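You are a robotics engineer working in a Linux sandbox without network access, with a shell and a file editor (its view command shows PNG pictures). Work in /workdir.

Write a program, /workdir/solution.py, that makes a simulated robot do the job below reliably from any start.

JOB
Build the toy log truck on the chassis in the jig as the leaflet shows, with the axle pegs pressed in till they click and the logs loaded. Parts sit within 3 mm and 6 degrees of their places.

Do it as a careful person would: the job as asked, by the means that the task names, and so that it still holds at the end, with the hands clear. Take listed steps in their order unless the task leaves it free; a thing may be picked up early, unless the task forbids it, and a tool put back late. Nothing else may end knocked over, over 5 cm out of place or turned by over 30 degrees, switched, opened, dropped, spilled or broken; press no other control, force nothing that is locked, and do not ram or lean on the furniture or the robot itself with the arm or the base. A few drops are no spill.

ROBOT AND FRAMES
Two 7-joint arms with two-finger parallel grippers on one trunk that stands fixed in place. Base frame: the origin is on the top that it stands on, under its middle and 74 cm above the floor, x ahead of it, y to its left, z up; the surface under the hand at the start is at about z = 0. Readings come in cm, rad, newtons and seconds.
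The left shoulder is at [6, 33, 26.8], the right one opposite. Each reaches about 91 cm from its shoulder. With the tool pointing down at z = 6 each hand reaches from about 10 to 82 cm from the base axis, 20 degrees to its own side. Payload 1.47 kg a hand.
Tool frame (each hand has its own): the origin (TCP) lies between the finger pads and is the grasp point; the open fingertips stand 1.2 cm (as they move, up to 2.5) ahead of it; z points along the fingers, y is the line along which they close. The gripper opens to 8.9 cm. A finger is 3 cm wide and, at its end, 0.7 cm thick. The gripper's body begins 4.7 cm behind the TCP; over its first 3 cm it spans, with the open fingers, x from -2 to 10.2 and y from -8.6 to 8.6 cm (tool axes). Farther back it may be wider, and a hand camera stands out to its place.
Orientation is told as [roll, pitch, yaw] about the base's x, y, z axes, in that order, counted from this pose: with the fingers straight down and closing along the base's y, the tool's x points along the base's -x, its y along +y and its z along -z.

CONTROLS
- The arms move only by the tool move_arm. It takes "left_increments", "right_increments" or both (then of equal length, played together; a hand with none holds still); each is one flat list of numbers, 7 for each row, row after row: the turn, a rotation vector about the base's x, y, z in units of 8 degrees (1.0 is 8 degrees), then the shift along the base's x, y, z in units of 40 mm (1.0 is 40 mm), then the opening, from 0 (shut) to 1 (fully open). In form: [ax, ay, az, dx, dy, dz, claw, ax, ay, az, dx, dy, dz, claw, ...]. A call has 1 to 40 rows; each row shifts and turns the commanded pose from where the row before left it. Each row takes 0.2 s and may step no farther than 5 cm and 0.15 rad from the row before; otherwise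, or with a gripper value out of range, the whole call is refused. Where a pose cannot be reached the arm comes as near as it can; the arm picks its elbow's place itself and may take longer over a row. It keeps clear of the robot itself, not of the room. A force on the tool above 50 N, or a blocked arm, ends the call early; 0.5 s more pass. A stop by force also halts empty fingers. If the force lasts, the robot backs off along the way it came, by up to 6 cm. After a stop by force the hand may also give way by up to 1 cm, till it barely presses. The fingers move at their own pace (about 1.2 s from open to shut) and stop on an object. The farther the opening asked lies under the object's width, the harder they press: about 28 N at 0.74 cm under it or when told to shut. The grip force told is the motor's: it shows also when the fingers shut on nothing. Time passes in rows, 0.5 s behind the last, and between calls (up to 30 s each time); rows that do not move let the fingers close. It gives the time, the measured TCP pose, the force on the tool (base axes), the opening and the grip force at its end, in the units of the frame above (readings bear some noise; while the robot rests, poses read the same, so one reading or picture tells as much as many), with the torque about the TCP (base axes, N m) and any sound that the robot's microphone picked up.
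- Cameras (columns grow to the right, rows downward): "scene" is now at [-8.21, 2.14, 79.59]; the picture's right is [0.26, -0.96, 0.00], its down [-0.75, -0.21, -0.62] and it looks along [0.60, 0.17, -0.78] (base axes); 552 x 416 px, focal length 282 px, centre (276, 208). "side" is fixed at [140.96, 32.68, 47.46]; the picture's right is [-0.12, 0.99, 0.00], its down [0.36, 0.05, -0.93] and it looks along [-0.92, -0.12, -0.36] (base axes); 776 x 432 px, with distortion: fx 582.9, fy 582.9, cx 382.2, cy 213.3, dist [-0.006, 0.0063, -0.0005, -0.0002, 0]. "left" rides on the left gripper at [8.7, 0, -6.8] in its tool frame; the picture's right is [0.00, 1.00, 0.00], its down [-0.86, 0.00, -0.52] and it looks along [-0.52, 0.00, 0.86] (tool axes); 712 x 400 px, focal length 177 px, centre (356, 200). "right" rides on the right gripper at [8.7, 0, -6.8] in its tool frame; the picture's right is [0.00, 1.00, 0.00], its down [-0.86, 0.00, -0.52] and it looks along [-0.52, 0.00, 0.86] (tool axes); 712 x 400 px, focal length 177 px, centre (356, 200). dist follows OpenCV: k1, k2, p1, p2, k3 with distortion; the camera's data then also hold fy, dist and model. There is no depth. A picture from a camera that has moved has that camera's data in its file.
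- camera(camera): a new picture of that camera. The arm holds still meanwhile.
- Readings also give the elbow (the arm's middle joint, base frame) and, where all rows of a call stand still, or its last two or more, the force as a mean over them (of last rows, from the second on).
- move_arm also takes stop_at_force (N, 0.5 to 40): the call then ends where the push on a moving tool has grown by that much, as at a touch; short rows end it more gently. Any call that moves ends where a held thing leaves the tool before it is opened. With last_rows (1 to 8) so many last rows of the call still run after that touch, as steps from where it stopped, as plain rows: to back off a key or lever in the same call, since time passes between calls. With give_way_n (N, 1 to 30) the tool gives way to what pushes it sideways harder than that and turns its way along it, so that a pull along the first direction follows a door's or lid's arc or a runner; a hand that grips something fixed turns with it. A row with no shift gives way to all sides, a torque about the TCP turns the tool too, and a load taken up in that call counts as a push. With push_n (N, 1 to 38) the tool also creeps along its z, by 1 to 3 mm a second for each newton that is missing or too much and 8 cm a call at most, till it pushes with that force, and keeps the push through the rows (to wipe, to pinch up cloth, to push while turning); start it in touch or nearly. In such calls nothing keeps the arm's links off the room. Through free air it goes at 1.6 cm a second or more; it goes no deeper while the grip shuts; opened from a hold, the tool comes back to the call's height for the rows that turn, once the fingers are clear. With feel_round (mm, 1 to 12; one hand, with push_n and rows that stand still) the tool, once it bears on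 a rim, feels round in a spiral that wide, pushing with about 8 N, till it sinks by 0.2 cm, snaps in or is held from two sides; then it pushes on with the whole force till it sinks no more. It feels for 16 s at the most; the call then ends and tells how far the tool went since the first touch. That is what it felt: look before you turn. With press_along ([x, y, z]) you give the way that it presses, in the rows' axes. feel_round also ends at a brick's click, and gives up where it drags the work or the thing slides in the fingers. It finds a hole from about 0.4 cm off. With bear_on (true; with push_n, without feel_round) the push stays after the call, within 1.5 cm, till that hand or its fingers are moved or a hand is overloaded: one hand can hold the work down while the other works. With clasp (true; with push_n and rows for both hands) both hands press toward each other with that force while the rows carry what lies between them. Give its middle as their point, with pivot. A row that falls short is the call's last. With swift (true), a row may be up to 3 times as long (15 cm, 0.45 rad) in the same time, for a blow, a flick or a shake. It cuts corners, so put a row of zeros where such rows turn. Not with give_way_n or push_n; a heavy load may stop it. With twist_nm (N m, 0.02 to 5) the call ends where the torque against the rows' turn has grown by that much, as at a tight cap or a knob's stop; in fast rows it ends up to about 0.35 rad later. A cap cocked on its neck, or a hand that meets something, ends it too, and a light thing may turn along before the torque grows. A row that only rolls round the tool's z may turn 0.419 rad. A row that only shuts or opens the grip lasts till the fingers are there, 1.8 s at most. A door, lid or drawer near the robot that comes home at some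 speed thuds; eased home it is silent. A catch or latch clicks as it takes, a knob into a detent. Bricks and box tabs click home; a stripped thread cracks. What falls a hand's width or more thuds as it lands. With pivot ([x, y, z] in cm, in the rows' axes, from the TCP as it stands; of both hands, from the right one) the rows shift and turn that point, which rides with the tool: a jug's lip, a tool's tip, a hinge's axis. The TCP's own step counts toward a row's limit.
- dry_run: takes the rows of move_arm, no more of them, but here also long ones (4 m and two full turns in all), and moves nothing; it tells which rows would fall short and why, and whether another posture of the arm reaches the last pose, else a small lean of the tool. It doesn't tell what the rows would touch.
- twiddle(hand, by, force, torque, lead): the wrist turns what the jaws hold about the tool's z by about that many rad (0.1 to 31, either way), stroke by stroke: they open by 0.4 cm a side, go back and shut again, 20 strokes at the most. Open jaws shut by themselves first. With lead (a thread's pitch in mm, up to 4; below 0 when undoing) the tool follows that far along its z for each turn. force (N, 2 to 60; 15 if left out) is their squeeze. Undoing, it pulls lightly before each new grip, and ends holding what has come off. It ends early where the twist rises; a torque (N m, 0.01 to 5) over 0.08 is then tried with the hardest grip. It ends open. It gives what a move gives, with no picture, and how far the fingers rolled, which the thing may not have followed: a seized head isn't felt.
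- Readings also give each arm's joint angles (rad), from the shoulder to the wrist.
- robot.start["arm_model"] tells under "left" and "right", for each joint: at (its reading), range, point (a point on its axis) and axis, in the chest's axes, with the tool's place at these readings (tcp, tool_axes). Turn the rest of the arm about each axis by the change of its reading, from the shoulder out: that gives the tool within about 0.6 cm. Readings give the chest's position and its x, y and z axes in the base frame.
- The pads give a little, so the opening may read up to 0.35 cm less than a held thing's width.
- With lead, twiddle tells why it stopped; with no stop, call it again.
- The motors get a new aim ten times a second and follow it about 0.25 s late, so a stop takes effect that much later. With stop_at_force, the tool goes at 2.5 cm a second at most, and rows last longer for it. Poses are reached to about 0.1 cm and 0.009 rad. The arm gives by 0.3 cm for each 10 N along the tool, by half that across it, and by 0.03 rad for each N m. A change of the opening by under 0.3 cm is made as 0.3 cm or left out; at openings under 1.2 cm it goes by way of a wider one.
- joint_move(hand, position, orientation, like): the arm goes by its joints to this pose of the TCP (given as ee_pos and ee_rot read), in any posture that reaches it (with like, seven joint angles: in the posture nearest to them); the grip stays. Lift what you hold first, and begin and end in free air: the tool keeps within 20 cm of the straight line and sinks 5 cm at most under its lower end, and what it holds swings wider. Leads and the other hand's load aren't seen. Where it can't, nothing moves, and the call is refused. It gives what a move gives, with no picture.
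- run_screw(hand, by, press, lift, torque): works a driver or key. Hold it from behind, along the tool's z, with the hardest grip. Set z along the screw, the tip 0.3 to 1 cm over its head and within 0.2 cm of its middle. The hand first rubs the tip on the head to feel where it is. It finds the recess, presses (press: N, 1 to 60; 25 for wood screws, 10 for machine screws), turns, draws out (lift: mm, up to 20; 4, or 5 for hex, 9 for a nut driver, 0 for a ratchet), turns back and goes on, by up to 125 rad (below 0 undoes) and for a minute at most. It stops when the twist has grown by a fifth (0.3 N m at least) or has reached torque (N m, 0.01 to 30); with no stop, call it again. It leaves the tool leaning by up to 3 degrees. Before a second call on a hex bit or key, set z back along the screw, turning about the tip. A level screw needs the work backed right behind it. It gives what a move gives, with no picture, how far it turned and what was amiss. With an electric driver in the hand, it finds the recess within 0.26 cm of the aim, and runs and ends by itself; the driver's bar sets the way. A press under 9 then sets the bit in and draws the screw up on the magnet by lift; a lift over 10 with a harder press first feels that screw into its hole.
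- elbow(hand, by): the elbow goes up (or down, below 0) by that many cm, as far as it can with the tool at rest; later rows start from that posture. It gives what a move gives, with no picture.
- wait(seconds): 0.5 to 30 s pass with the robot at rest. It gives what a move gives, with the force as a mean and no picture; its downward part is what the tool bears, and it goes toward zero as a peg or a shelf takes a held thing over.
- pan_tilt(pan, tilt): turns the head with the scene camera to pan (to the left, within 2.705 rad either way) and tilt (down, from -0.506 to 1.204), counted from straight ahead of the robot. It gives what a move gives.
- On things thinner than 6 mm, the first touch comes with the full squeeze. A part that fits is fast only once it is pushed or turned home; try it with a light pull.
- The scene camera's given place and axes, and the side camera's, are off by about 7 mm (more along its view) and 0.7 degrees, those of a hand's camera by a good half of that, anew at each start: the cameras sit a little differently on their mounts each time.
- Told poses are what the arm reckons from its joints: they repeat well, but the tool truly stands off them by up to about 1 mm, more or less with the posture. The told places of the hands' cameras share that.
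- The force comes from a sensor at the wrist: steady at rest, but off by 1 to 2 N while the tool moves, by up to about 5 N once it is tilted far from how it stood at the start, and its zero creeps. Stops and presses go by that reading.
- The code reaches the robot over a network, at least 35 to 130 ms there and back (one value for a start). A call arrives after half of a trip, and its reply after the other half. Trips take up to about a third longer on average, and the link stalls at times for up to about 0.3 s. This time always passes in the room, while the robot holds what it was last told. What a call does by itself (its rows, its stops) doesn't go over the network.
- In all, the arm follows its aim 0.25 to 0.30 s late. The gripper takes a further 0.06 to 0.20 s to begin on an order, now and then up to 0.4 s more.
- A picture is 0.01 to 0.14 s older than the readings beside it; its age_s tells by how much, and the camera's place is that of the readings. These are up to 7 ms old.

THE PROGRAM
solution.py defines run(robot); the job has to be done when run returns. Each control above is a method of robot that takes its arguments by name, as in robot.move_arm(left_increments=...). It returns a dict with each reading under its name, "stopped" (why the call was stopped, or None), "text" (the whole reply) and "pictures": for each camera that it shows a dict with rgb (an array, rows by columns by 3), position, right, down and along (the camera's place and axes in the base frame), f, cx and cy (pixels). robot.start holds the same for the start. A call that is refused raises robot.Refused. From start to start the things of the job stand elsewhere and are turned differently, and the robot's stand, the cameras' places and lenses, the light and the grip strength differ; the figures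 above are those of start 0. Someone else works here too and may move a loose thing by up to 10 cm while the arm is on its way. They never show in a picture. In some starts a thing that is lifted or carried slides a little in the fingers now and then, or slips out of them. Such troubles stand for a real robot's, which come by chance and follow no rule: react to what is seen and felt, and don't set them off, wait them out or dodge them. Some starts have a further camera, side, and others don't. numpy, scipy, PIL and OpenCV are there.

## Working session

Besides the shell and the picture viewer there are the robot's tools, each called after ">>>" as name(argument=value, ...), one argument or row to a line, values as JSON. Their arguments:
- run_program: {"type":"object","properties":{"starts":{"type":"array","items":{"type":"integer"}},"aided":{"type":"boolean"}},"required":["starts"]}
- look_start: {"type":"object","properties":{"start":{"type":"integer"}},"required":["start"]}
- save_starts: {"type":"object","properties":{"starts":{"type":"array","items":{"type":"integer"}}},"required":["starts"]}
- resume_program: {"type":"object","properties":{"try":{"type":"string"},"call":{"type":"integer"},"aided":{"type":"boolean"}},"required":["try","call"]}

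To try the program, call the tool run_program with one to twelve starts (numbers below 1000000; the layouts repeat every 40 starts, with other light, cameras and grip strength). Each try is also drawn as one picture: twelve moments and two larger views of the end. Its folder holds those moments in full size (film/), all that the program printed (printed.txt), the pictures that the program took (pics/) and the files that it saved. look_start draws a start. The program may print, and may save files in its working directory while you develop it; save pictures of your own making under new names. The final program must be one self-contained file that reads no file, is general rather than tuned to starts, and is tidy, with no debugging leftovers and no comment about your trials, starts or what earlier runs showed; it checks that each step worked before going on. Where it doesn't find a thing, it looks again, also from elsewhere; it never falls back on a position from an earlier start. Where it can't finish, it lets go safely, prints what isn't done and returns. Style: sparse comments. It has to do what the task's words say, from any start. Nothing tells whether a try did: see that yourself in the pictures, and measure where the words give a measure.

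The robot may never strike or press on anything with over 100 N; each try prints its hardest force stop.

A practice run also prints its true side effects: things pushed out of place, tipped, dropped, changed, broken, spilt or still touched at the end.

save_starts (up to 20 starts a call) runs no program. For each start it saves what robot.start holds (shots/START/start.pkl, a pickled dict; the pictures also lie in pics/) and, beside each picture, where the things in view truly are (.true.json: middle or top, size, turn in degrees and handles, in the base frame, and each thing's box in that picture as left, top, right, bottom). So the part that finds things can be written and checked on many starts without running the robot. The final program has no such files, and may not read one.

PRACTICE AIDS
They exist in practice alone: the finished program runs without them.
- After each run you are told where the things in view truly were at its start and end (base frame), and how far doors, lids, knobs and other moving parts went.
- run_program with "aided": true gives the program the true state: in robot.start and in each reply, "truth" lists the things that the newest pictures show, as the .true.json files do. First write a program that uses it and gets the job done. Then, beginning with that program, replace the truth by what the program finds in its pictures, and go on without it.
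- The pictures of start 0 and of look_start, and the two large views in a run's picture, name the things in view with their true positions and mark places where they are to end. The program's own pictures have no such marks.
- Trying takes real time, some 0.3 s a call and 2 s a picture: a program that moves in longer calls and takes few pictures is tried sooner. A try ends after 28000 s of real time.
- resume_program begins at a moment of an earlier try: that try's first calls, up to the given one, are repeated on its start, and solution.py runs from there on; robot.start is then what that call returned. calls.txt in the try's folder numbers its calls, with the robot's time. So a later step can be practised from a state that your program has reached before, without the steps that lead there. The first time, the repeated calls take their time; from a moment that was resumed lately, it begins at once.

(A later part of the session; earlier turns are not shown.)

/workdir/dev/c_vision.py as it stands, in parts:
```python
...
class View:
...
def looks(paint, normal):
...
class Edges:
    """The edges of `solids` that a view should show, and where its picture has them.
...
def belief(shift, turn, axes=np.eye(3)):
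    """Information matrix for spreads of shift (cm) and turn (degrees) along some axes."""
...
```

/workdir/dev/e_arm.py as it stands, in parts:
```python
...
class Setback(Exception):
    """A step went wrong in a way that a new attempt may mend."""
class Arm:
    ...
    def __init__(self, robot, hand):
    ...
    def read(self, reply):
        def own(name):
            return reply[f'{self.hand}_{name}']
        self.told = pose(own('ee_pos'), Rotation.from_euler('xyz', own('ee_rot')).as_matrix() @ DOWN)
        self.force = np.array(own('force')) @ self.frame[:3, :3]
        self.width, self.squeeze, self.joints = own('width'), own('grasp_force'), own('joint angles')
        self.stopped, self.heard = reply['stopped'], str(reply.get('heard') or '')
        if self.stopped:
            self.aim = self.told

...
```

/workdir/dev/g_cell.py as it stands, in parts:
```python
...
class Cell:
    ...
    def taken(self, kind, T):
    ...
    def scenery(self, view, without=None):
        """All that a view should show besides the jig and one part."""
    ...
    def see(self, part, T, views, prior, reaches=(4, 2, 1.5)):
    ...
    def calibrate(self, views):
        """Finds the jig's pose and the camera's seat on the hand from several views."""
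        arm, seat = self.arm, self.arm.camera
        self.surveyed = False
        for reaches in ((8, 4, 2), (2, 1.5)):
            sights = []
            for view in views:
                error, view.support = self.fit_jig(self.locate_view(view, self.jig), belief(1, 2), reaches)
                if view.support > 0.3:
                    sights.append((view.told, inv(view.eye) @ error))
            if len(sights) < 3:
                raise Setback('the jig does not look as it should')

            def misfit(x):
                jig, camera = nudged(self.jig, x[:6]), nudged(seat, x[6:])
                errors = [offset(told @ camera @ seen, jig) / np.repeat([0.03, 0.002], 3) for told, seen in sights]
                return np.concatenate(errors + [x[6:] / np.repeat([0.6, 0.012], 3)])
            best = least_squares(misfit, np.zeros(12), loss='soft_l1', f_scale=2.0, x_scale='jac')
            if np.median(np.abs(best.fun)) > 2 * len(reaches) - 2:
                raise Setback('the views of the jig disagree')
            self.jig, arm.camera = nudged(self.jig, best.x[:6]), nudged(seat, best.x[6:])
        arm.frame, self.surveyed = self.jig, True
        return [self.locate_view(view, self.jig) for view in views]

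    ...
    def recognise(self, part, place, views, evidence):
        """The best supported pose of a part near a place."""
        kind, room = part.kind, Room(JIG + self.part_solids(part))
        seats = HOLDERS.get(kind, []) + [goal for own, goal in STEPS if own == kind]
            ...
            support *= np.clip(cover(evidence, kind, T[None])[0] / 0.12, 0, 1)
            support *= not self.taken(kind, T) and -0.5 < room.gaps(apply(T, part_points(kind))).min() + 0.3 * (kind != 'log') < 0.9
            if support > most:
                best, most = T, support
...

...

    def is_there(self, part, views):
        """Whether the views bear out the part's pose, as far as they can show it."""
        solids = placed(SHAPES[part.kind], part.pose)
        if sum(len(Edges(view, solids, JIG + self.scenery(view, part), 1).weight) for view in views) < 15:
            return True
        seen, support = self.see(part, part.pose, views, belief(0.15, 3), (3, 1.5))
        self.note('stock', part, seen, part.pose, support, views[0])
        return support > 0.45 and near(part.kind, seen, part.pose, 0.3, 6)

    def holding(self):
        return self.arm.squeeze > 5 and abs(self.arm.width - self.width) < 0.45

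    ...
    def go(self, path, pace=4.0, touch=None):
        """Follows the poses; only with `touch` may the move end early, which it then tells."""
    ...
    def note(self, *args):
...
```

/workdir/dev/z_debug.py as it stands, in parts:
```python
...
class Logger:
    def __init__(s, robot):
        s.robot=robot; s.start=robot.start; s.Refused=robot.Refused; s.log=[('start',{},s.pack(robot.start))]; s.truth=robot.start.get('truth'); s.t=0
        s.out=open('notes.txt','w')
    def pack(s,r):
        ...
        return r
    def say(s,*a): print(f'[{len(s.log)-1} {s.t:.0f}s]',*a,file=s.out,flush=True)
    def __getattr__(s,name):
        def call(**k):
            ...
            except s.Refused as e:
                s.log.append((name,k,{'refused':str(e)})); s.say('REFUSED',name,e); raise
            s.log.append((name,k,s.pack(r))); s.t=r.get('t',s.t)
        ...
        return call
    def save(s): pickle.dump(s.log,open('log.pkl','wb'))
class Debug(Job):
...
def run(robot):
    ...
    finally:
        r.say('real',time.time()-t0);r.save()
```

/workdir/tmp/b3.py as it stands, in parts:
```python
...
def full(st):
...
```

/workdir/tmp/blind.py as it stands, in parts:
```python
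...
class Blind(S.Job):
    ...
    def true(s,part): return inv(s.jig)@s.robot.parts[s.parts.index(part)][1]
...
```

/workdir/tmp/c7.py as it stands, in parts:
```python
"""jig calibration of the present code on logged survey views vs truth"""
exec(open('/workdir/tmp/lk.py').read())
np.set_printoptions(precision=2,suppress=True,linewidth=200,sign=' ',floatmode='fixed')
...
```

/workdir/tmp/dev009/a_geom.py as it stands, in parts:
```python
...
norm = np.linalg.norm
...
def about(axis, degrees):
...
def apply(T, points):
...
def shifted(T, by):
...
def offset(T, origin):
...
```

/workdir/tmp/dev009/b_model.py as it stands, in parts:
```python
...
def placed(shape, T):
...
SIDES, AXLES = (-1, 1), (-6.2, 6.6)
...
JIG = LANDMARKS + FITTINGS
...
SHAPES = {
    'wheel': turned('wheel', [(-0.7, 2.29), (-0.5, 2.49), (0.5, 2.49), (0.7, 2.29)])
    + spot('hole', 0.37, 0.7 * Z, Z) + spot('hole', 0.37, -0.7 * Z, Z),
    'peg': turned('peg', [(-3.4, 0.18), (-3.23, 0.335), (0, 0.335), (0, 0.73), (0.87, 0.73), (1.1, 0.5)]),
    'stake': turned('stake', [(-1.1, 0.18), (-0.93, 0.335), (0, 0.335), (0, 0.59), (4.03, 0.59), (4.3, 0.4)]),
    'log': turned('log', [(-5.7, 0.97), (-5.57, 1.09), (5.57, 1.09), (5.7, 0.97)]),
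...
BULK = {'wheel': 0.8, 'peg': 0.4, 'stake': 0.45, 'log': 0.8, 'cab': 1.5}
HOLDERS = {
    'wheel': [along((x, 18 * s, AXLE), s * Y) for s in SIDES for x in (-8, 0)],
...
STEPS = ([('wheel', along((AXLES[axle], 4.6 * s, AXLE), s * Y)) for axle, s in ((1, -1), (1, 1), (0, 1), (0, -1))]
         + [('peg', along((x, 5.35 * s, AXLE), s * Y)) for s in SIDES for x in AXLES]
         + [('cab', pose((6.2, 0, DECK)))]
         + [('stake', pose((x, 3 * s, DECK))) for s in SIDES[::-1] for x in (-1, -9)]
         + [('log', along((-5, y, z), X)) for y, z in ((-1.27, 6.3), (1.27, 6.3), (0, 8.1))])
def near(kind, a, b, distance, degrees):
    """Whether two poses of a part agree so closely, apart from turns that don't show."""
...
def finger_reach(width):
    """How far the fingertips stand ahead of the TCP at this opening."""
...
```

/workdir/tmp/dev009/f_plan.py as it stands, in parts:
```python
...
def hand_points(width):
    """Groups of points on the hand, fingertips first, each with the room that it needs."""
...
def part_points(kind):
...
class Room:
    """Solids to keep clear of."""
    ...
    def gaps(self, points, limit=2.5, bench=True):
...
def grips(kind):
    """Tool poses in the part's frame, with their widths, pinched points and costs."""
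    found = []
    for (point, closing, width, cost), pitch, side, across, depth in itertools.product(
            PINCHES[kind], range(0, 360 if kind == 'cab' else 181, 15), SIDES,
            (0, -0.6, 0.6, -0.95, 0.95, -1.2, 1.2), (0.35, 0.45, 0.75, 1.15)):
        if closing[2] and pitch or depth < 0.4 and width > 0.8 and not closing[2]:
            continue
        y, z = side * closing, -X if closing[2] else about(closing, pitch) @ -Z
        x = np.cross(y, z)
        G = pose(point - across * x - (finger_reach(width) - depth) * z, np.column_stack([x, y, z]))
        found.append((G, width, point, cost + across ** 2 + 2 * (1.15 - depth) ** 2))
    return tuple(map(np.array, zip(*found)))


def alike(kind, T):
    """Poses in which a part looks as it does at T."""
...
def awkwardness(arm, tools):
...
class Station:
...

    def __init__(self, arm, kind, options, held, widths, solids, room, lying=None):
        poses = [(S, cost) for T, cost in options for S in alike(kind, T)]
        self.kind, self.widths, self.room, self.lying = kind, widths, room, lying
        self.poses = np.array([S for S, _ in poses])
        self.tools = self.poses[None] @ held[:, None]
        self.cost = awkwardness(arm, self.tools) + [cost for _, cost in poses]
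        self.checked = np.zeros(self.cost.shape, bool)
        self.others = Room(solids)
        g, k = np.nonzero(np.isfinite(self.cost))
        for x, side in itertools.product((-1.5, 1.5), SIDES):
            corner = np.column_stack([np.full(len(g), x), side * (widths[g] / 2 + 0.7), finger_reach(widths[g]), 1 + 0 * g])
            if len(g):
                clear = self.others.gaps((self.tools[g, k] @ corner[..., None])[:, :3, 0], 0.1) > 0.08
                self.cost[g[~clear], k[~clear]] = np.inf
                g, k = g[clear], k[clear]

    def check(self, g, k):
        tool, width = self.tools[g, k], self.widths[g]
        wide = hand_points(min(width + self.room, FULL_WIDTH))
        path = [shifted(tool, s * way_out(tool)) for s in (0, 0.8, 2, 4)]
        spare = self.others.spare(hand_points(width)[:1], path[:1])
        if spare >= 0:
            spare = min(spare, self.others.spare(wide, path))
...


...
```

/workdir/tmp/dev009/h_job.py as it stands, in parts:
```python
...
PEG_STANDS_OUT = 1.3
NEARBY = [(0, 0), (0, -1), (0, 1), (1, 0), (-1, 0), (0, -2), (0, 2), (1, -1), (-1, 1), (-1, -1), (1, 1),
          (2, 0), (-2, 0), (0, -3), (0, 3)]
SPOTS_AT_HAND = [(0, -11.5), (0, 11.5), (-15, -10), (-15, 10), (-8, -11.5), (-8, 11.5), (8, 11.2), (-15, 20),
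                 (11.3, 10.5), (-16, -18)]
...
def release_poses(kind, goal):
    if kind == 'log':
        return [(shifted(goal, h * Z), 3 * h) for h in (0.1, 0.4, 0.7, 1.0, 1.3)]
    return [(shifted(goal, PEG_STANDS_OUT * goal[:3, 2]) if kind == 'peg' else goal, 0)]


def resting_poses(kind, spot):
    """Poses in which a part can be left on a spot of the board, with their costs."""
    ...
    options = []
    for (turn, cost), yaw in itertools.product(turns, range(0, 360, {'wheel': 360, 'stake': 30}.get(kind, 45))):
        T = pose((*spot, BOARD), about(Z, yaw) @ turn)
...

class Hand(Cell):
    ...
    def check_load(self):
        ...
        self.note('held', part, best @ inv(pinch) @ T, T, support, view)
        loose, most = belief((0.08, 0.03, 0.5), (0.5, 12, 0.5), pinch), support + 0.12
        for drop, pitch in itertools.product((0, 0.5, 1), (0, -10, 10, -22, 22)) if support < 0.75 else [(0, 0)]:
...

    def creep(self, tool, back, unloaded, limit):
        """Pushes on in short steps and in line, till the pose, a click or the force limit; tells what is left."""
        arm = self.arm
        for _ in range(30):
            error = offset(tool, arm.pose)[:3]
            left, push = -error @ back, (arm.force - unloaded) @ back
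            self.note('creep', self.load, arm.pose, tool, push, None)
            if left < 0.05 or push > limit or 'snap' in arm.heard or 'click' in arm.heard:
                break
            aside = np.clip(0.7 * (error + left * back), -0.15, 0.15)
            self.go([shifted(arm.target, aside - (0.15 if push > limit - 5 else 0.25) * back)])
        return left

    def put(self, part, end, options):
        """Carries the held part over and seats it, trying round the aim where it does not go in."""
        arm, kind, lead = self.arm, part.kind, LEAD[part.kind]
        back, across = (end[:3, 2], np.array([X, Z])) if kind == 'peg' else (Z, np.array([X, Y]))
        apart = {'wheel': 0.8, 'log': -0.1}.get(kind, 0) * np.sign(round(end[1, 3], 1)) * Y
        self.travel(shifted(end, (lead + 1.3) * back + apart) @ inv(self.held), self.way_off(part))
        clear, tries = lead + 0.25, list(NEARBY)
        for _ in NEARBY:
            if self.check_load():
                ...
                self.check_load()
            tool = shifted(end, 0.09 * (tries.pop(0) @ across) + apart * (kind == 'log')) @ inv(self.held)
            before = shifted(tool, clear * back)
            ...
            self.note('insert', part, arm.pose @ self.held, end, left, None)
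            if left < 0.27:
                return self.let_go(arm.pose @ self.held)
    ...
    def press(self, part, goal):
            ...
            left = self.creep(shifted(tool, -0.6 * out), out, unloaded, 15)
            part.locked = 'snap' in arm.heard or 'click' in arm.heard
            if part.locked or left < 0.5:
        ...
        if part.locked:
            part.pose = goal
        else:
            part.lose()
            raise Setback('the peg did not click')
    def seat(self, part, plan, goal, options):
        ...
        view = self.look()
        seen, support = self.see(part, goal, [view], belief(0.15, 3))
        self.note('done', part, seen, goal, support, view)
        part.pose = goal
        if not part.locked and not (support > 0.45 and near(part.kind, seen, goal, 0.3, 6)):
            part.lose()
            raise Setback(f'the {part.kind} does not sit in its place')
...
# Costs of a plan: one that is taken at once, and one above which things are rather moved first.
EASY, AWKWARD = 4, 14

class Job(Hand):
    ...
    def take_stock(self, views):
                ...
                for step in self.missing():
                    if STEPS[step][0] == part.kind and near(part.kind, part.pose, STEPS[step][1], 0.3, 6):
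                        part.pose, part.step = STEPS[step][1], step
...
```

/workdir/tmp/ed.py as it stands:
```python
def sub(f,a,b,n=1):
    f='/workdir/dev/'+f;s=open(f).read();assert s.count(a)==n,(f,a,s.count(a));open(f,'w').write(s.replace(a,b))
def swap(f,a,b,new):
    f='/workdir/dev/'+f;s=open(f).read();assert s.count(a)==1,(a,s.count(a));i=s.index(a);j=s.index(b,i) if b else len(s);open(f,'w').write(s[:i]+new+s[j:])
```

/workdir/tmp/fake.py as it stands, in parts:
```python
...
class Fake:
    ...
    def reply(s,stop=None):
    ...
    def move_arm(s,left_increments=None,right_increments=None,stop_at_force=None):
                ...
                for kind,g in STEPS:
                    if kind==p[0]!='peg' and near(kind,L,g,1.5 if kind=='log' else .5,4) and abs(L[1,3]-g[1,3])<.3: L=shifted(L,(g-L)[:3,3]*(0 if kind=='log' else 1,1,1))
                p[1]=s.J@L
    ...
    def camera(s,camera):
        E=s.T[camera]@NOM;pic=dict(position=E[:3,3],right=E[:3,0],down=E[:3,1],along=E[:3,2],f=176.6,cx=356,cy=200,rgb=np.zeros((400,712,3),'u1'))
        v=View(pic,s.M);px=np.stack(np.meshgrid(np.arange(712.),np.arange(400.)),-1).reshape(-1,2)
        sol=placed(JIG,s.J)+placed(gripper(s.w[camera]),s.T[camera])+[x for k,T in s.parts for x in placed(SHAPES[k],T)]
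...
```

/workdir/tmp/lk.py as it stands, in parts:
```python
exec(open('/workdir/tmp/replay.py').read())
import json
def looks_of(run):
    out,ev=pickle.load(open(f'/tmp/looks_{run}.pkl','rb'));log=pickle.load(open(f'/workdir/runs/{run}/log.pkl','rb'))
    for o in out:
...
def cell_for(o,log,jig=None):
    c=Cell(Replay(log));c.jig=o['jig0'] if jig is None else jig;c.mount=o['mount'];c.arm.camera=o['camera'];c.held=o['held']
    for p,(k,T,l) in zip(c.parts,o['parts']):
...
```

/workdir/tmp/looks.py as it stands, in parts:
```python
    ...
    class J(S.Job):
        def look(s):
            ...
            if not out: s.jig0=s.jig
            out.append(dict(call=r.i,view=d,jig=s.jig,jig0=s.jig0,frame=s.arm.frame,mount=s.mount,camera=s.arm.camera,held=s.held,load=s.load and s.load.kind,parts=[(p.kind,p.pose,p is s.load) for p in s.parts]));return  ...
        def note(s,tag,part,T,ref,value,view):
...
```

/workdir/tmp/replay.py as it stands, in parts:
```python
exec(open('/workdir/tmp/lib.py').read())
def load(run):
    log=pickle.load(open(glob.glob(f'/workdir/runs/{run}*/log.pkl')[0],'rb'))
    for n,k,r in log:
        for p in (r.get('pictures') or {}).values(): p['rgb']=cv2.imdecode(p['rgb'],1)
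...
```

```bash
cd /workdir; for s in 43 61 80 84 100; do echo "== $s"; grep -E " log " runs/009_start$s/notes.txt | grep -vE "stock|creep" | sed 's/ jig \[.*//; s/  */ /g' | cut -c1-150 | head -22; done
```

```text
== 43
[347 438s] TAKE log [-6.95 25.4 2.5 ] px 0.00 depth 0.45 head 0 lean 0 roll 0 st 0.30 bend 0.47 tw -26 cost 2.7 w 2.18 room 1.6
[350 443s] pick <0.09 0.04 -0.17 t90 y90> log [-0. 0.06 0. ] [0. 0.1 0. ] 1.00
[356 452s] held <0.11 0.07 -0.19 t90 y90> log [ 0.09 -0.04 0.03] [0. 0. 0.] 0.80
[358 456s] insert log [-0.11 0.12 -0. ] [ 0. 0.3 -0.3] -0.00 F [-0.2 0.1 -0.1] w 2.16
[362 458s] done <0.07 0.09 -0.20 t90 y90> log [-0.13 0.09 0.04] [ 0. 0.1 -0. ] 0.57
[362 458s] TAKE log [-6.95 30.9 2.5 ] px 0.00 depth 0.45 head 0 lean 0 roll 0 st 0.27 bend 0.48 tw -15 cost 6.4 w 2.18 room 1.6
[365 465s] pick <0.14 0.07 -0.15 t90 y90> log [-0.05 0.05 -0.02] [-0. 0.3 0.1] 0.99
[370 472s] held <0.13 0.09 -0.19 t90 y90> log [ 0. -0.04 -0.01] [-0. -0.3 0.1] 0.72
[372 477s] insert log [-0.1 -0.03 0.01] [-0.2 0. -0. ] 0.00 F [ 0.1 0. -0.4] w 2.16
[376 480s] done <0.01 0.03 -0.16 t90 y90> log [-0.06 0.16 -0. ] [-0. 0.6 -0. ] 0.65
[376 480s] TAKE log [ 7.52 28.4 2.5 ] px 0.00 depth 0.45 head 0 lean 0 roll 0 st 0.49 bend 0.51 tw -13 cost 1.6 w 2.18 room 1.6
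[379 484s] pick <-0.08 0.02 -0.18 t90 y90> log [0.12 0.04 0.02] [-0. 0.1 -0. ] 1.00
[384 494s] held <0.18 0.06 -0.18 t90 y90> log [ 0. -0.03 -0.03] [-0. -0.7 0.3] 0.94
[386 498s] insert log [-0.04 0.03 -0.01] [-0.1 -0. 0. ] -0.01 F [-0.1 0.3 2. ] w 2.16
[390 501s] done <-0.00 0.16 -0.17 t90 y90> log [-0.05 0.03 0.01] [-0. 0. -1.3] 0.98
== 61
[384 526s] TAKE log [-6.95 25.4 2.5 ] px 0.00 depth 0.45 head 0 lean 0 roll 0 st 0.30 bend 0.47 tw -26 cost 2.7 w 2.18 room 1.6
[387 531s] pick <0.17 0.13 -0.22 t90 y90> log [0.05 0.12 0.05] [-0. -0.3 -0. ] 0.99
[393 540s] held <0.11 0.13 -0.13 t90 y90> log [ 0.05 0.03 -0.04] [-0. 0.9 -0.2] 0.71
[396 545s] insert log [-0.08 0.1 -0.06] [-0.2 -0.1 0. ] -0.06 F [-0.1 -0.1 -0.2] w 2.16
[400 548s] done <0.04 0.14 -0.22 t90 y90> log [-0.1 0.11 0.05] [0. 0.9 0.1] 0.56
[400 548s] TAKE log [-6.95 30.9 2.5 ] px 0.00 depth 0.45 head 0 lean 0 roll 0 st 0.27 bend 0.49 tw -15 cost 6.4 w 2.18 room 1.6
[403 554s] pick <0.17 0.11 -0.16 t90 y90> log [ 0.07 0.15 -0.01] [-0. 0.7 -0.2] 0.97
[407 561s] SETBACK the log slipped out of the fingers 0.00
[440 620s] found <0.04 0.11 -0.25 t90 y90> log [ 7.67 28.45 2.59] [-3.8 89.9 -3.7] 0.61
[447 644s] found <-6.40 -19.30 -13.14 t90 y90> log [14.11 47.87 15.48] [-56.7 132.6 44.2] 0.43
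[462 669s] found <0.05 0.12 -0.23 t90 y90> log [-5.11 -1.14 6.36] [-113.4 -25.1 114.2] 0.30
[476 691s] found <-36.33 11.47 -0.01 t90 y90> log [ 31.27 -12.5 6.14] [-14. 22.2 126.3] 0.03
[492 718s] found <29.65 10.69 3.29 t90 y90> log [-34.72 -11.72 2.83] [61.8 10.1 64.5] 0.50
[500 730s] found <30.14 12.01 -7.30 t90 y90> log [-35.21 -13.03 13.43] [-109.4 52.3 63.7] 0.38
[508 742s] found <27.28 10.85 1.29 t90 y90> log [-32.34 -11.86 4.84] [ 105.5 -104.9 -68.6] 0.19
[556 826s] found <0.03 0.00 -0.26 t90 y90> log [ 7.53 28.43 2.59] [-122.8 -9.3 122.9] 0.68
== 80
[360 510s] TAKE log [-6.95 25.4 2.5 ] px 0.00 depth 0.45 head 0 lean 0 roll 0 st 0.27 bend 0.48 tw -42 cost 3.2 w 2.18 room 1.6
[363 517s] pick <0.06 0.05 -0.17 t90 y90> log [-0.02 0.05 0.05] [ 0. -0. 0.2] 0.99
[368 525s] held <0.16 0.12 -0.05 t90 y90> log [ 0.02 -0.03 -0.01] [-0. 1.4 -0.1] 0.43
[370 529s] insert log [-0.05 0.1 0.01] [-0.1 -0.1 0.2] 0.01 F [ 0.4 -0.1 -0. ] w 2.15
[374 533s] done <0.11 0.09 -0.16 t90 y90> log [-0.05 -0.05 0.05] [ 0. -0.2 0.1] 0.62
[374 533s] TAKE log [-6.95 30.9 2.5 ] px 0.60 depth 0.45 head 0 lean -15 roll 0 st 0.32 bend 0.78 tw -19 cost 7.8 w 2.18 room 1.6
[377 540s] pick <0.07 0.08 -0.18 t90 y90> log [-0.03 0.04 0.06] [0. 0.1 0.1] 0.96
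[382 548s] held <0.15 0.09 -0.19 t90 y90> log [0. 0.01 0.04] [-0. 1.7 -0.3] 0.55
[384 553s] insert log [ 0.1 -0.13 -0.04] [-0.3 0.1 -0.1] -0.04 F [ 0.8 -0. 0.4] w 2.18
[388 556s] done <0.23 0.06 -0.14 t90 y90> log [-0.03 0.13 0.03] [ 0. -1.1 0.3] 0.68
[388 556s] TAKE log [ 7.52 28.4 2.5 ] px 0.00 depth 0.45 head 0 lean 0 roll 0 st 0.44 bend 0.48 tw -22 cost 1.7 w 2.18 room 1.6
[391 561s] pick <0.06 0.10 -0.15 t90 y90> log [0.01 0.04 0.04] [ 0. -0.1 0.1] 0.97
[396 570s] held <0.16 0.07 -0.17 t90 y90> log [-0. 0. 0.01] [ 0. 0.3 -0. ] 0.08
[396 570s] SLID <0.17 0.14 -0.22 t90 y90> log [-0.01 -0.06 0.06] [ 0.5 18.8 1.1] 0.45
[398 573s] held <0.11 0.12 -0.21 t71 y91> log [ 0.05 -0.02 -0. ] [0. 1.2 0.1] 0.28
[398 573s] SLID <0.15 0.06 0.00 t71 y91> log [ 0.01 0.04 -0.21] [ 0. -17.7 -0.8] 0.69
[400 578s] insert log [ 0.1 -0.01 -0.05] [-0.1 -0.2 0.1] -0.05 F [ 0.8 -0.1 -0.1] w 2.15
[404 581s] done <0.16 0.06 -0.17 t90 y90> log [ 0.03 -0.02 -0.04] [-0. -1.5 0.1] 0.93
== 84
[374 486s] TAKE log [-6.95 25.4 2.5 ] px 0.00 depth 0.45 head 0 lean 0 roll 0 st 0.27 bend 0.48 tw -41 cost 3.3 w 2.18 room 1.6
[377 492s] pick <-0.02 -0.07 -0.20 t90 y90> log [-0.05 0.05 0.06] [ 0. -0.1 0.1] 1.00
[382 500s] held <-0.09 0.03 -0.26 t90 y90> log [-0. 0.03 0.04] [ 0. -0.4 0. ] 0.82
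[384 504s] insert log [-0.03 0.12 -0.02] [-0.2 -0.2 0.3] -0.02 F [-0.4 0.5 -0.8] w 2.16
[388 507s] done <0.03 0.00 -0.18 t90 y90> log [-0.07 -0.08 0.04] [-0. -0.1 -0. ] 0.62
[388 507s] TAKE log [-6.95 30.9 2.5 ] px 0.60 depth 0.45 head 0 lean -15 roll 0 st 0.32 bend 0.78 tw -18 cost 7.8 w 2.18 room 1.6
[391 514s] pick <-0.03 -0.06 -0.19 t90 y90> log [-0.05 0.05 0.05] [-0. 0.1 0.1] 1.00
[396 522s] held <-0.04 0.06 -0.29 t90 y90> log [-0.01 0.02 0.12] [0. 1.7 0.2] 0.66
[398 527s] insert log [-0.08 -0.07 -0.04] [-0. -0. 0.3] -0.04 F [-0.3 0.3 -0.7] w 2.16
[402 530s] done <-0.03 -0.08 -0.21 t90 y89> log [-0.02 0.14 0.07] [ 0. -0. -0.8] 0.74
[402 530s] TAKE log [ 7.52 28.4 2.5 ] px 0.00 depth 0.45 head 0 lean 0 roll 0 st 0.44 bend 0.48 tw -22 cost 1.7 w 2.18 room 1.6
[405 535s] pick <-0.07 -0.01 -0.24 t90 y90> log [-0.16 0.03 0.09] [-0. -0.4 0.1] 1.00
[410 545s] held <-0.22 -0.02 -0.15 t90 y90> log [-0. 0.02 0.01] [ 0. 0.2 -0.1] 0.80
[412 549s] insert log [ 0.01 0.11 -0. ] [-0. -0. 0.4] -0.00 F [-0.1 0.1 -0.8] w 2.16
[416 552s] done <-0.15 -0.02 -0.22 t90 y90> log [ 0.01 0.01 -0.02] [ 0. -0.6 -0.5] 0.95
== 100
[375 494s] TAKE log [ 7.52 28.4 2.5 ] px 0.00 depth 0.45 head 0 lean 0 roll 0 st 0.40 bend 0.47 tw -6 cost 2.5 w 2.18 room 1.6
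[378 501s] pick <0.00 0.05 -0.19 t90 y90> log [-0.15 0.03 0.05] [-0. -0.2 0.1] 0.99
[384 511s] held <0.01 0.04 -0.20 t90 y90> log [ 0.08 0.01 -0.04] [-0. -0. -0.3] 0.85
[387 516s] insert log [-0.06 0.18 -0.13] [ 0.3 0.3 -0.1] -0.13 F [ 0.6 0.1 -0.5] w 2.16
[391 519s] done <-0.41 0.06 -0.22 t90 y90> log [0.28 0.1 0.09] [-0. 3.4 0. ] 0.78
[391 519s] SETBACK the log does not sit in its place 0.00
[422 580s] found <0.02 0.06 -0.13 t90 y90> log [-5.15 -1.17 6.3 ] [-1. 89.9 -0.8] 0.82
[422 580s] TAKE log [-6.95 25.4 2.5 ] px 0.60 depth 0.45 head 0 lean -15 roll 0 st 0.30 bend 0.80 tw -11 cost 7.9 w 2.18 room 1.6
[425 591s] pick <-0.04 0.03 -0.21 t90 y90> log [-0.05 0.04 0.07] [ 0. -0.1 0. ] 0.99
[430 599s] held <0.18 0.06 -0.25 t90 y90> log [0. 0. 0.05] [-0. -0.3 0.4] 0.51
[432 603s] insert log [-0.05 -0.12 -0.05] [ 0.1 -0.2 0.2] -0.05 F [ 0.1 -0.4 -0.3] w 2.16
[436 606s] done <-0.01 0.07 -0.17 t90 y90> log [ 0.01 -0.05 0.04] [ 0. -0. -0.2] 0.80
[436 606s] TAKE log [-6.95 30.9 2.5 ] px 0.60 depth 0.45 head -0 lean -15 roll -0 st 0.28 bend 0.81 tw -2 cost 3.5 w 2.18 room 1.6
[439 612s] pick <-0.04 0.06 -0.21 t90 y90> log [-0.06 0.02 0.06] [ 0. -0.1 -0. ] 0.99
[444 619s] held <0.12 0.09 -0.22 t90 y90> log [ 0. -0. 0.] [0. 0.1 0. ] 0.49
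[446 624s] insert log [-0.12 -0.04 -0.01] [0.1 0.1 0.1] -0.01 F [ 0.1 0. -0.5] w 2.16
[450 627s] done <0.03 0.02 -0.16 t90 y90> log [-0.03 -0. 0.03] [0. 0.9 0. ] 0.87
```

```bash
cd /workdir; export OMP_NUM_THREADS=1 OPENBLAS_NUM_THREADS=1; cat > /tmp/e1.py <<'EOF'
exec(open('/workdir/tmp/ed.py').read())
swap('f_plan.py','''    def __init__(self, arm, kind, options, held, widths, solids, room, lying=None):''','''        wide = hand_points(min(width''','''    def __init__(self, arm, kind, options, held, widths, solids, room, lying=None):
        self.kind, self.held, self.widths, self.room, self.lying = kind, held, widths, room, lying
        self.poses, extra = map(np.array, zip(*[(S, cost) for T, cost in options for S in alike(kind, T)]))
        self.others = Room(solids)
        self.cost = np.full((len(held), len(self.poses)), np.inf, np.float32)
        self.checked = np.zeros(self.cost.shape, bool)
        corners = [np.column_stack([np.full(len(held), x), side * (widths / 2 + 0.7), finger_reach(widths)])
                   for x, side in itertools.product((-1.5, 1.5), SIDES)]
        for batch in np.array_split(np.arange(len(self.poses)), len(self.poses) // 50 + 1):
            g, k = np.nonzero(held[:, :3, 2] @ self.poses[batch, 2, :3].T < -0.35)
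            k = batch[k]
            for corner in corners:
                if len(g):
                    tips = np.einsum('nij,nj->ni', held[:, :3, :3], corner) + held[:, :3, 3]
                    tips = np.einsum('nij,nj->ni', self.poses[k, :3, :3], tips[g]) + self.poses[k, :3, 3]
                    clear = self.others.gaps(tips, 0.1) > 0.08
                    g, k = g[clear], k[clear]
            self.cost[g, k] = awkwardness(arm, self.poses[k] @ held[g]) + extra[k]

    def check(self, g, k):
        tool, width = self.poses[k] @ self.held[g], self.widths[g]
''')
sub('f_plan.py','''(0.35, 0.45, 0.75, 1.15)):
        if closing[2] and pitch or depth < 0.4 and width > 0.8 and not closing[2]:
            continue
''','''(0.35, 0.45, 0.75, deepest)):
        if closing[2] and pitch or depth < 0.4 and width > 0.8 and not closing[2]:
            continue
''')
sub('f_plan.py','''    found = []
    for (point, closing''','''    found, (deepest, shallowness) = [], (0.9, 8) if kind == 'log' else (1.15, 2)
    for (point, closing''')
sub('f_plan.py','2 * (1.15 - depth) ** 2','shallowness * (deepest - depth) ** 2 * (4 if kind == "log" else 1)')
sub('f_plan.py','shallowness * (deepest - depth) ** 2 * (4 if kind == "log" else 1)','shallowness * (deepest - depth) ** 2')
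sub('f_plan.py',"(0.9, 8) if kind == 'log'","(0.9, 20) if kind == 'log'")
sub('h_job.py',"for h in (0.1, 0.4, 0.7, 1.0, 1.3)]","for h in (0.1, 0.4, 0.7, 1.0, 1.3, 1.6)]")
sub('h_job.py',"for (turn, cost), yaw in itertools.product(turns, range(0, 360, {'wheel': 360, 'stake': 30}.get(kind, 45))):",
 "yaws = {'wheel': [0], 'log': range(0, 180, 45), 'stake': range(0, 360, 30)}.get(kind, range(0, 360, 45))\n    for (turn, cost), yaw in itertools.product(turns, yaws):")
swap('h_job.py','NEARBY = [(0, 0)','SPOTS_AT_HAND =','')
sub('h_job.py','''def resting_poses(kind, spot):''','''def aims(kind):
    """Shifts of the aim to try one after another."""
    if kind in ('wheel', 'log'):
        return [0.08 * n * Y for n in (0, -1, 1, -2, 2, -3, 3, -4, 4)]
    axis, first = (Y, -Z) if kind == 'peg' else (Z, -Y)
    rings = (0, [0]), (0.13, (0, 180, 60, 240, 120, 300)), (0.26, range(0, 1080, 108))
    return [radius * about(axis, turn) @ first for radius, turns in rings for turn in turns]


def resting_poses(kind, spot):''')
swap('h_job.py','    def creep(self','    def put(self','''    def creep(self, tool, back, unloaded, limit):
        """Pushes on in short steps till the pose, a click or the force limit, and tells what is left.

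        On a level way the hand keeps in line; going down it follows what guides it sideways.
        """
        arm, eased = self.arm, 0
        for _ in range(30):
            error, force = offset(tool, arm.pose)[:3], arm.force - unloaded
            left, push = -error @ back, force @ back
            guided = back[2] > 0.5 and norm(force[:2]) > 2.5 and eased < 6
            self.note('creep', self.load, arm.pose, tool, push, None)
            if left < 0.05 or push > limit and not guided or arm.clicked:
                break
            aside = 0.03 * (force - push * back) * guided if back[2] > 0.5 else 0.7 * (error + left * back)
            step = 0 if push > limit else 0.15 if push > limit - 5 else 0.25
            eased += push > limit
            self.go([shifted(arm.target, np.clip(aside, -0.15, 0.15) - step * back)])
        return left

''')
sub('e_arm.py',"self.stopped, self.heard = reply['stopped'], str(reply.get('heard') or '')","self.stopped = reply['stopped']\n        self.clicked = any(sound in str(reply.get('heard')) for sound in ('snap', 'click'))")
sub('h_job.py',"part.locked = 'snap' in arm.heard or 'click' in arm.heard","part.locked = arm.clicked")
sub('h_job.py',"back, across = (end[:3, 2], np.array([X, Z])) if kind == 'peg' else (Z, np.array([X, Y]))","back = end[:3, 2] if kind == 'peg' else Z")
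sub('h_job.py',"lead + 0.25, list(NEARBY)","lead + 0.25, aims(kind)",2)
sub('h_job.py',"for _ in NEARBY:","for _ in aims(kind):")
sub('h_job.py',"0.09 * (tries.pop(0) @ across)","tries.pop(0)")
sub('h_job.py',"if left < 0.27:","if left < (0.9 if kind == 'log' else 0.27):")
sub('h_job.py',"loose, most = belief((0.08, 0.03, 0.5), (0.5, 12, 0.5), pinch), support + 0.12","loose, most = belief((0.08, 0.03, 0.5), (0.5, 12, 0.5), pinch), max(support + 0.12, 0.55)")
sub('h_job.py','''        seen, support = self.see(part, goal, [view], belief(0.15, 3))
        self.note('done', part, seen, goal, support, view)
        part.pose = goal
        if not part.locked and not (support > 0.45 and near(part.kind, seen, goal, 0.3, 6)):
''','''        part.pose = goal
        if not self.is_there(part, [view]) and not part.locked:
''')
swap('g_cell.py','    def is_there(','    def holding(','''    def is_there(self, part, views):
        """Whether the views bear out the part's pose, as far as they can show it."""
        solids = placed(SHAPES[part.kind], part.pose)
        if sum(len(Edges(view, solids, JIG + self.scenery(view, part), 1).weight) for view in views) < 15:
            return True
        seen, support = self.see(part, part.pose, views, belief(0.15, 1 if part.kind == 'log' else 3), (3, 2, 1.5))
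        self.note('stock' if len(views) > 1 else 'done', part, seen, part.pose, support, views[0])
        return support > 0.45 and near(part.kind, seen, part.pose, PLAY[part.kind], 6)

''')
sub('a_geom.py' if False else 'b_model.py',"HOLDERS = {","PLAY = {'wheel': 0.3, 'peg': 0.3, 'stake': 0.3, 'log': 0.5, 'cab': 0.3}\nHOLDERS = {") if 'HOLDERS = {' in open('/workdir/dev/b_model.py').read() else sub('a_geom.py',"HOLDERS = {","PLAY = {'wheel': 0.3, 'peg': 0.3, 'stake': 0.3, 'log': 0.5, 'cab': 0.3}\nHOLDERS = {")
sub('h_job.py',"near(part.kind, part.pose, STEPS[step][1], 0.3, 6):","near(part.kind, part.pose, STEPS[step][1], PLAY[part.kind], 6):")
swap('g_cell.py',"            support *= not self.taken(kind, T) and -0.5","            if support > most:",'''            seated = any(near(kind, T, seat, 3.6 if kind == 'peg' else 1.2, 25) for seat in seats)
            support *= not self.taken(kind, T) and (seated or abs(room.gaps(apply(T, part_points(kind))).min()) < 0.7)
''')
sub('g_cell.py','''            if np.median(np.abs(best.fun)) > 2 * len(reaches) - 2:
                raise Setback('the views of the jig disagree')
''','''            self.note('misfit', None, None, None, np.median(np.abs(best.fun)), None)
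            if np.median(np.abs(best.fun)) > 3:
                raise Setback('the views of the jig disagree')
''')
# logger writes as it goes
sub('z_debug.py',"s.log=[('start',{},s.pack(robot.start))];","s.n=-1;s.f=open('log.pkl','wb');s.add(('start',{},s.pack(robot.start)));")
sub('z_debug.py',"s.log.append(","s.add(",2)
sub('z_debug.py',"len(s.log)-1","s.n")
sub('z_debug.py',"    def save(s): pickle.dump(s.log,open('log.pkl','wb'))","    def add(s,e): s.n+=1;pickle.dump(e,s.f);s.f.flush()")
sub('z_debug.py',"r.say('real',time.time()-t0);r.save()","import resource;r.say('real',round(time.time()-t0),'MB',resource.getrusage(0).ru_maxrss//1000)")
EOF
python3 /tmp/e1.py && ./mk.sh && python3 - <<'EOF'
s=open('/workdir/tmp/replay.py').read()
s=s.replace("""    log=pickle.load(open(glob.glob(f'/workdir/runs/{run}*/log.pkl')[0],'rb'))
""","""    log=rawlog(run)
""").replace("def load(run):","""def rawlog(run):
    f=open((glob.glob(f'/workdir/runs/{run}/log.pkl')+glob.glob(f'/workdir/runs/{run}*/log.pkl'))[0],'rb');log=[]
    while True:
        try: e=pickle.load(f)
        except Exception: return log
        log+=e if isinstance(e,list) else [e]
def load(run):""")
open('/workdir/tmp/replay.py','w').write(s)
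s=open('/workdir/tmp/lk.py').read().replace("pickle.load(open(f'/workdir/runs/{run}/log.pkl','rb'))","rawlog(run)").replace("c.mount=o['mount'];","");open('/workdir/tmp/lk.py','w').write(s)
s=open('/workdir/tmp/looks.py').read().replace("mount=s.mount,","");open('/workdir/tmp/looks.py','w').write(s)
s=open('/workdir/tmp/fake.py').read().replace("v=View(pic,s.M);","v=View(pic);v.eye=v.eye@s.M;");open('/workdir/tmp/fake.py','w').write(s)
EOF
(python3 tmp/fake.py 3 > /tmp/f3.out 2>&1 &) ; time python3 tmp/blind.py 1 3 6 17 21 36; cat /tmp/f3.out
```

```text
1 [14, 15] 675s cab@8(c4 l15 s0.96) SETBACK the log does not sit in its place SETBACK the log does not sit in its place SETBACK the log does not sit in its place SETBACK the log does not sit in its place SETBACK the log does not sit in its place SETBACK the log does not sit in its place
3 [14, 15] 675s cab@8(c9 l30 s0.97) SETBACK the log does not sit in its place SETBACK the log does not sit in its place SETBACK the log does not sit in its place SETBACK the log does not sit in its place SETBACK the log does not sit in its place SETBACK the log does not sit in its place
6 [14, 15] 727s cab@7(c3 l15 s0.93) cab@8(c2 l15 s0.89) SETBACK the log does not sit in its place SETBACK the log does not sit in its place SETBACK the log does not sit in its place SETBACK the log does not sit in its place SETBACK the log does not sit in its place SETBACK the log does not sit in its place
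17 [14, 15] 711s cab@4(c3 l15 s0.95) cab@8(c3 l15 s0.91) SETBACK the log does not sit in its place SETBACK the log does not sit in its place SETBACK the log does not sit in its place SETBACK the log does not sit in its place SETBACK the log does not sit in its place SETBACK the log does not sit in its place hit4:[-12.7 -28.6   6.4],5.0
21 [14, 15] 701s cab@8(c18A l41 s0.96) cab@8(c0 l6 s0.57) SETBACK the log does not sit in its place SETBACK the log does not sit in its place SETBACK the log does not sit in its place SETBACK the log does not sit in its place SETBACK the log does not sit in its place SETBACK the log does not sit in its place hit8:[6.2 8.1 9.5],5.0
36 [14, 15] 713s cab@0(c2 l0 s0.86) cab@8(c2 l0 s0.87) SETBACK the log does not sit in its place SETBACK the log does not sit in its place SETBACK the log does not sit in its place SETBACK the log does not sit in its place SETBACK the log does not sit in its place SETBACK the log does not sit in its place strain3:0.99,1.41,-0.0,[ -8. -19.  13.]
The truck is built.
real	0m56.973s
user	0m56.299s
sys	0m0.320s
```

```bash
cd /workdir; export OMP_NUM_THREADS=1 OPENBLAS_NUM_THREADS=1; sed -i "s/1.5 if kind=='log' else .5/1.9 if kind=='log' else .5/" tmp/fake.py; grep -E "TAKE log|insert log|misfit|real" /tmp/fake/3/notes.txt | cut -c1-170; V=1 python3 tmp/blind.py 1 2>&1 | grep -E "^log|^1 "; (python3 tmp/blind.py $(seq 0 19) > /tmp/b1.out 2>&1 &); python3 tmp/blind.py $(seq 20 39) > /tmp/b2.out 2>&1; sleep 5; cat /tmp/b1.out /tmp/b2.out | cut -c1-160
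```

```text
[18 31s] misfit 0.13
[18 31s] misfit 0.14
[268 357s] TAKE log [-6.95 25.4   2.5 ] px 0.00 depth 0.75 head -0 lean 0 roll -0 st 0.30 bend 0.45 tw -26 cost 3.2 w 2.18 room 1.6
[278 373s] insert log [0.01 0.1  0.  ] [ 0. -0.  0.] 0.00 F [0. 0. 0.] w 2.18
[282 377s] TAKE log [-6.95 30.9   2.5 ] px 0.00 depth 0.75 head -0 lean 0 roll -0 st 0.27 bend 0.46 tw -14 cost 6.9 w 2.18 room 1.6
[291 392s] insert log [ 0.   -0.11  0.  ] [-0. -0.  0.] 0.00 F [0. 0. 0.] w 2.18
[295 395s] TAKE log [ 7.52 28.4   2.5 ] px 0.00 depth 0.75 head -0 lean 0 roll -0 st 0.49 bend 0.50 tw -13 cost 2.1 w 2.18 room 1.6
[305 411s] insert log [-0. -0. -0.] [ 0. -0. -0.] -0.00 F [0. 0. 0.] w 2.18
[322 441s] real 27 MB 234
log [-7.  25.4  2.5] c3.8 head -0 lean 0 st 0.27 bd 0.46 tw -0.7 -> [-5.  -1.3  7. ] [-0.  0.  1.] [ 0.63  0.72 -1.12]
log [-7.  30.9  2.5] c8.8 head -0 lean 0 st 0.23 bd 0.49 tw -0.5 -> [-5.   1.3  7.9] [-0.   0.3  1. ] [ 0.51  0.42 -0.81]
log [ 7.5 28.4  2.5] c2.2 head -0 lean 0 st 0.44 bd 0.47 tw -0.4 -> [-5.   0.   8.5] [-0.  0.  1.] [ 0.62  0.75 -1.11]
1 [] 456s cab@8(c4 l15 s0.96)
0 [] 493s cab@5(c5 l16 s0.96) cab@8(c3 l15 s0.91)
1 [] 456s cab@8(c4 l15 s0.96)
2 [] 460s cab@8(c12 l33 s0.98) strain8:0.99,1.13,1.9,[ 14. -26.  15.]
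3 [] 458s cab@8(c9 l30 s0.97)
4 [] 493s cab@3(c3 l0 s0.92) cab@8(c1 l0 s0.41)
5 [] 457s cab@8(c6 l32 s0.94)
6 [] 509s cab@7(c3 l15 s0.93) cab@8(c2 l15 s0.89)
7 [] 451s cab@8(c0 l0 s0.80)
8 [] 460s cab@8(c2 l15 s0.91)
9 [] 461s cab@8(c6 l30 s0.96)
10 [] 479s cab@4(c8 l45 s0.95) cab@8(c1 l15 s0.86) log10 strain3:0.99,1.42,0.0,[ -8. -19.  13.]
11 [] 495s cab@3(c2 l15 s0.75) cab@8(c1 l15 s0.41)
12 [] 455s cab@8(c2 l15 s0.90)
13 [] 485s cab@3(c1 l0 s0.67) cab@8(c2 l15 s0.71)
14 [] 506s cab@3(c1 l0 s0.80) cab@8(c2 l15 s0.79) log10
15 [] 460s cab@8(c1 l0 s0.94)
16 [] 462s cab@8(c7 l30 s0.96)
17 [] 491s cab@4(c3 l15 s0.95) cab@8(c3 l15 s0.91) hit4:[-12.7 -28.6   6.4],5.0
18 [] 497s cab@0(c1 l0 s0.91) cab@8(c2 l15 s0.43)
19 [] 492s cab@3(c2 l0 s0.91) cab@8(c2 l15 s0.76)
20 [] 467s cab@8(c11 l29 s0.96) log9
21 [] 485s cab@8(c18A l41 s0.96) cab@8(c0 l6 s0.57) hit8:[6.2 8.1 9.5],5.0
22 [] 493s cab@8(c16A l45 s0.96) cab@8(c0 l0 s0.49)
23 [] 482s cab@8(c21A l36 s0.98) cab@8(c0 l1 s0.59)
24 [] 475s cab@8(c6 l30 s0.93) log10
25 [] 452s cab@8(c3 l15 s0.93) log10
26 [] 460s cab@8(c8 l45 s0.94)
27 [] 485s cab@8(c18A l46 s0.95) cab@8(c0 l2 s0.78) log10
28 [] 489s cab@8(c15A l45 s0.97) cab@8(c0 l0 s0.49)
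29 [] 455s cab@8(c1 l15 s0.84)
30 [] 480s cab@8(c16A l33 s0.96) cab@8(c0 l6 s0.52)
31 [] 502s cab@5(c1 l0 s0.88) cab@8(c2 l15 s0.43)
32 [] 496s cab@0(c2 l0 s0.87) cab@8(c2 l15 s0.76)
33 [] 455s cab@8(c2 l15 s0.80)
34 [] 483s cab@8(c14A l35 s0.97) cab@8(c0 l11 s0.80)
35 [] 452s cab@8(c3 l30 s0.93)
36 [] 504s cab@0(c2 l0 s0.86) cab@8(c2 l0 s0.87) strain3:0.99,1.41,-0.0,[ -8. -19.  13.]
37 [] 459s cab@8(c2 l20 s0.91)
38 [] 488s cab@3(c1 l0 s0.75) cab@8(c2 l15 s0.76)
39 [] 502s cab@0(c1 l0 s0.74) cab@8(c2 l0 s0.35)
```

```bash
cd /workdir; export OMP_NUM_THREADS=1 OPENBLAS_NUM_THREADS=1; python3 - <<'EOF'
exec(open('/workdir/tmp/ed.py').read())
sub('f_plan.py',"found, (deepest, shallowness) = [], (0.9, 20) if kind == 'log' else (1.15, 2)","found, deepest = [], 0.9 if kind == 'log' else 1.15")
sub('f_plan.py',"        found.append((G, width, point, cost + across ** 2 + shallowness * (deepest - depth) ** 2))","        shallow = 15 * (deepest - depth) if kind == 'log' else 2 * (deepest - depth) ** 2\n        found.append((G, width, point, cost + across ** 2 + shallow))")
sub('h_job.py',"EASY, AWKWARD = 4, 14","EASY, AWKWARD = 6, 14")
EOF
./mk.sh; V=1 python3 tmp/blind.py 1 25 2>&1 | grep -E "^log|^1 |^25"; ls shots/10/pics; python3 - <<'EOF'
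import cv2,json,numpy as np
ims=[]
for i in (10,24):
    a=cv2.imread(f'/workdir/shots/{i}/pics/000_scene.png');b=cv2.imread(f'/workdir/shots/{i}/pics/000_left.png')
    ims.append(np.hstack([a[:400],b]))
    for t in json.load(open(f'/workdir/shots/{i}/pics/000_scene.true.json')) if isinstance(json.load(open(f'/workdir/shots/{i}/pics/000_scene.true.json')),list) else json.load(open(f'/workdir/shots/{i}/pics/000_scene.true.json'))['things']:
        if not any(k in t['name'] for k in ('wheel','peg','stake')): print(i,{k:v for k,v in t.items() if k!='box'})
cv2.imwrite('/workdir/tmp/f.png',np.vstack(ims))
EOF
```

```text
log [-7.  25.4  2.5] c4.7 head -0 lean 0 st 0.27 bd 0.45 tw -0.7 -> [-5.  -1.3  7. ] [-0.  -0.3  1. ] [ 0.73  1.1  -1.23]
log [-7.  30.9  2.5] c9.8 head -0 lean 0 st 0.23 bd 0.48 tw -0.5 -> [-5.   1.3  7.9] [-0.   0.3  1. ] [ 0.51  0.41 -0.81]
log [ 7.5 28.4  2.5] c3.2 head -0 lean 0 st 0.44 bd 0.46 tw -0.4 -> [-5.   0.   8.5] [-0.  0.  1.] [ 0.62  0.75 -1.11]
1 [] 456s cab@8(c4 l15 s0.96) log10
log [ 7.5 28.4  2.5] c4.6 head -0 lean 0 st 0.29 bd 0.44 tw -0.8 -> [-5.  -1.3  7. ] [-0.  -0.3  1. ] [ 0.75  1.12 -1.48]
log [-7.  25.4  2.5] c10.7 head -0 lean 0 st 0.22 bd 0.49 tw -1.4 -> [-5.   1.3  7.9] [-0.   0.3  1. ] [ 0.5   0.33 -1.36]
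log [-7.  30.9  2.5] c8.6 head 0 lean -30 st 0.24 bd 0.95 tw -0.5 -> [-5.   0.   8.8] [-0.  0.  1.] [0.62 0.92 1.06]
25 [] 452s cab@8(c3 l15 s0.93) log11
000_left.json
000_left.png
000_left.true.json
000_right.json
000_right.png
000_right.true.json
000_scene.json
000_scene.png
000_scene.true.json
000_side.json
000_side.png
000_side.true.json
10 {'name': 'log truck cab', 'centre': [76.2, -7.1, 4.3], 'size': [5.0, 7.8, 5.8], 'yaw': -156.0, 'tilt': 0, 'foot_top_z': [1.4, 7.2]}
10 {'name': 'oak toy log', 'centre': [27.6, 16.9, 2.5], 'size': [2.2, 2.2, 11.4], 'yaw': 135.0, 'tilt': 90, 'foot_top_z': [1.3, 3.7]}
10 {'name': 'oak toy log', 'centre': [23.8, 20.8, 2.5], 'size': [2.2, 2.2, 11.4], 'yaw': 135.0, 'tilt': 90, 'foot_top_z': [1.3, 3.7]}
10 {'name': 'oak toy log', 'centre': [35.8, 29.3, 2.5], 'size': [2.2, 2.2, 11.4], 'yaw': 135.0, 'tilt': 90, 'foot_top_z': [1.3, 3.7]}
24 {'name': 'log truck cab', 'centre': [78.5, -1.8, 4.3], 'size': [5.0, 7.8, 5.8], 'yaw': -10.0, 'tilt': 0, 'foot_top_z': [1.4, 7.2]}
24 {'name': 'oak toy log', 'centre': [24.1, 27.5, 2.5], 'size': [2.2, 2.2, 11.4], 'yaw': 135.0, 'tilt': 90, 'foot_top_z': [1.3, 3.7]}
24 {'name': 'oak toy log', 'centre': [20.2, 31.4, 2.5], 'size': [2.2, 2.2, 11.4], 'yaw': 135.0, 'tilt': 90, 'foot_top_z': [1.3, 3.7]}
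24 {'name': 'oak toy log', 'centre': [32.2, 39.9, 2.5], 'size': [2.2, 2.2, 11.4], 'yaw': 135.0, 'tilt': 90, 'foot_top_z': [1.3, 3.7]}
```

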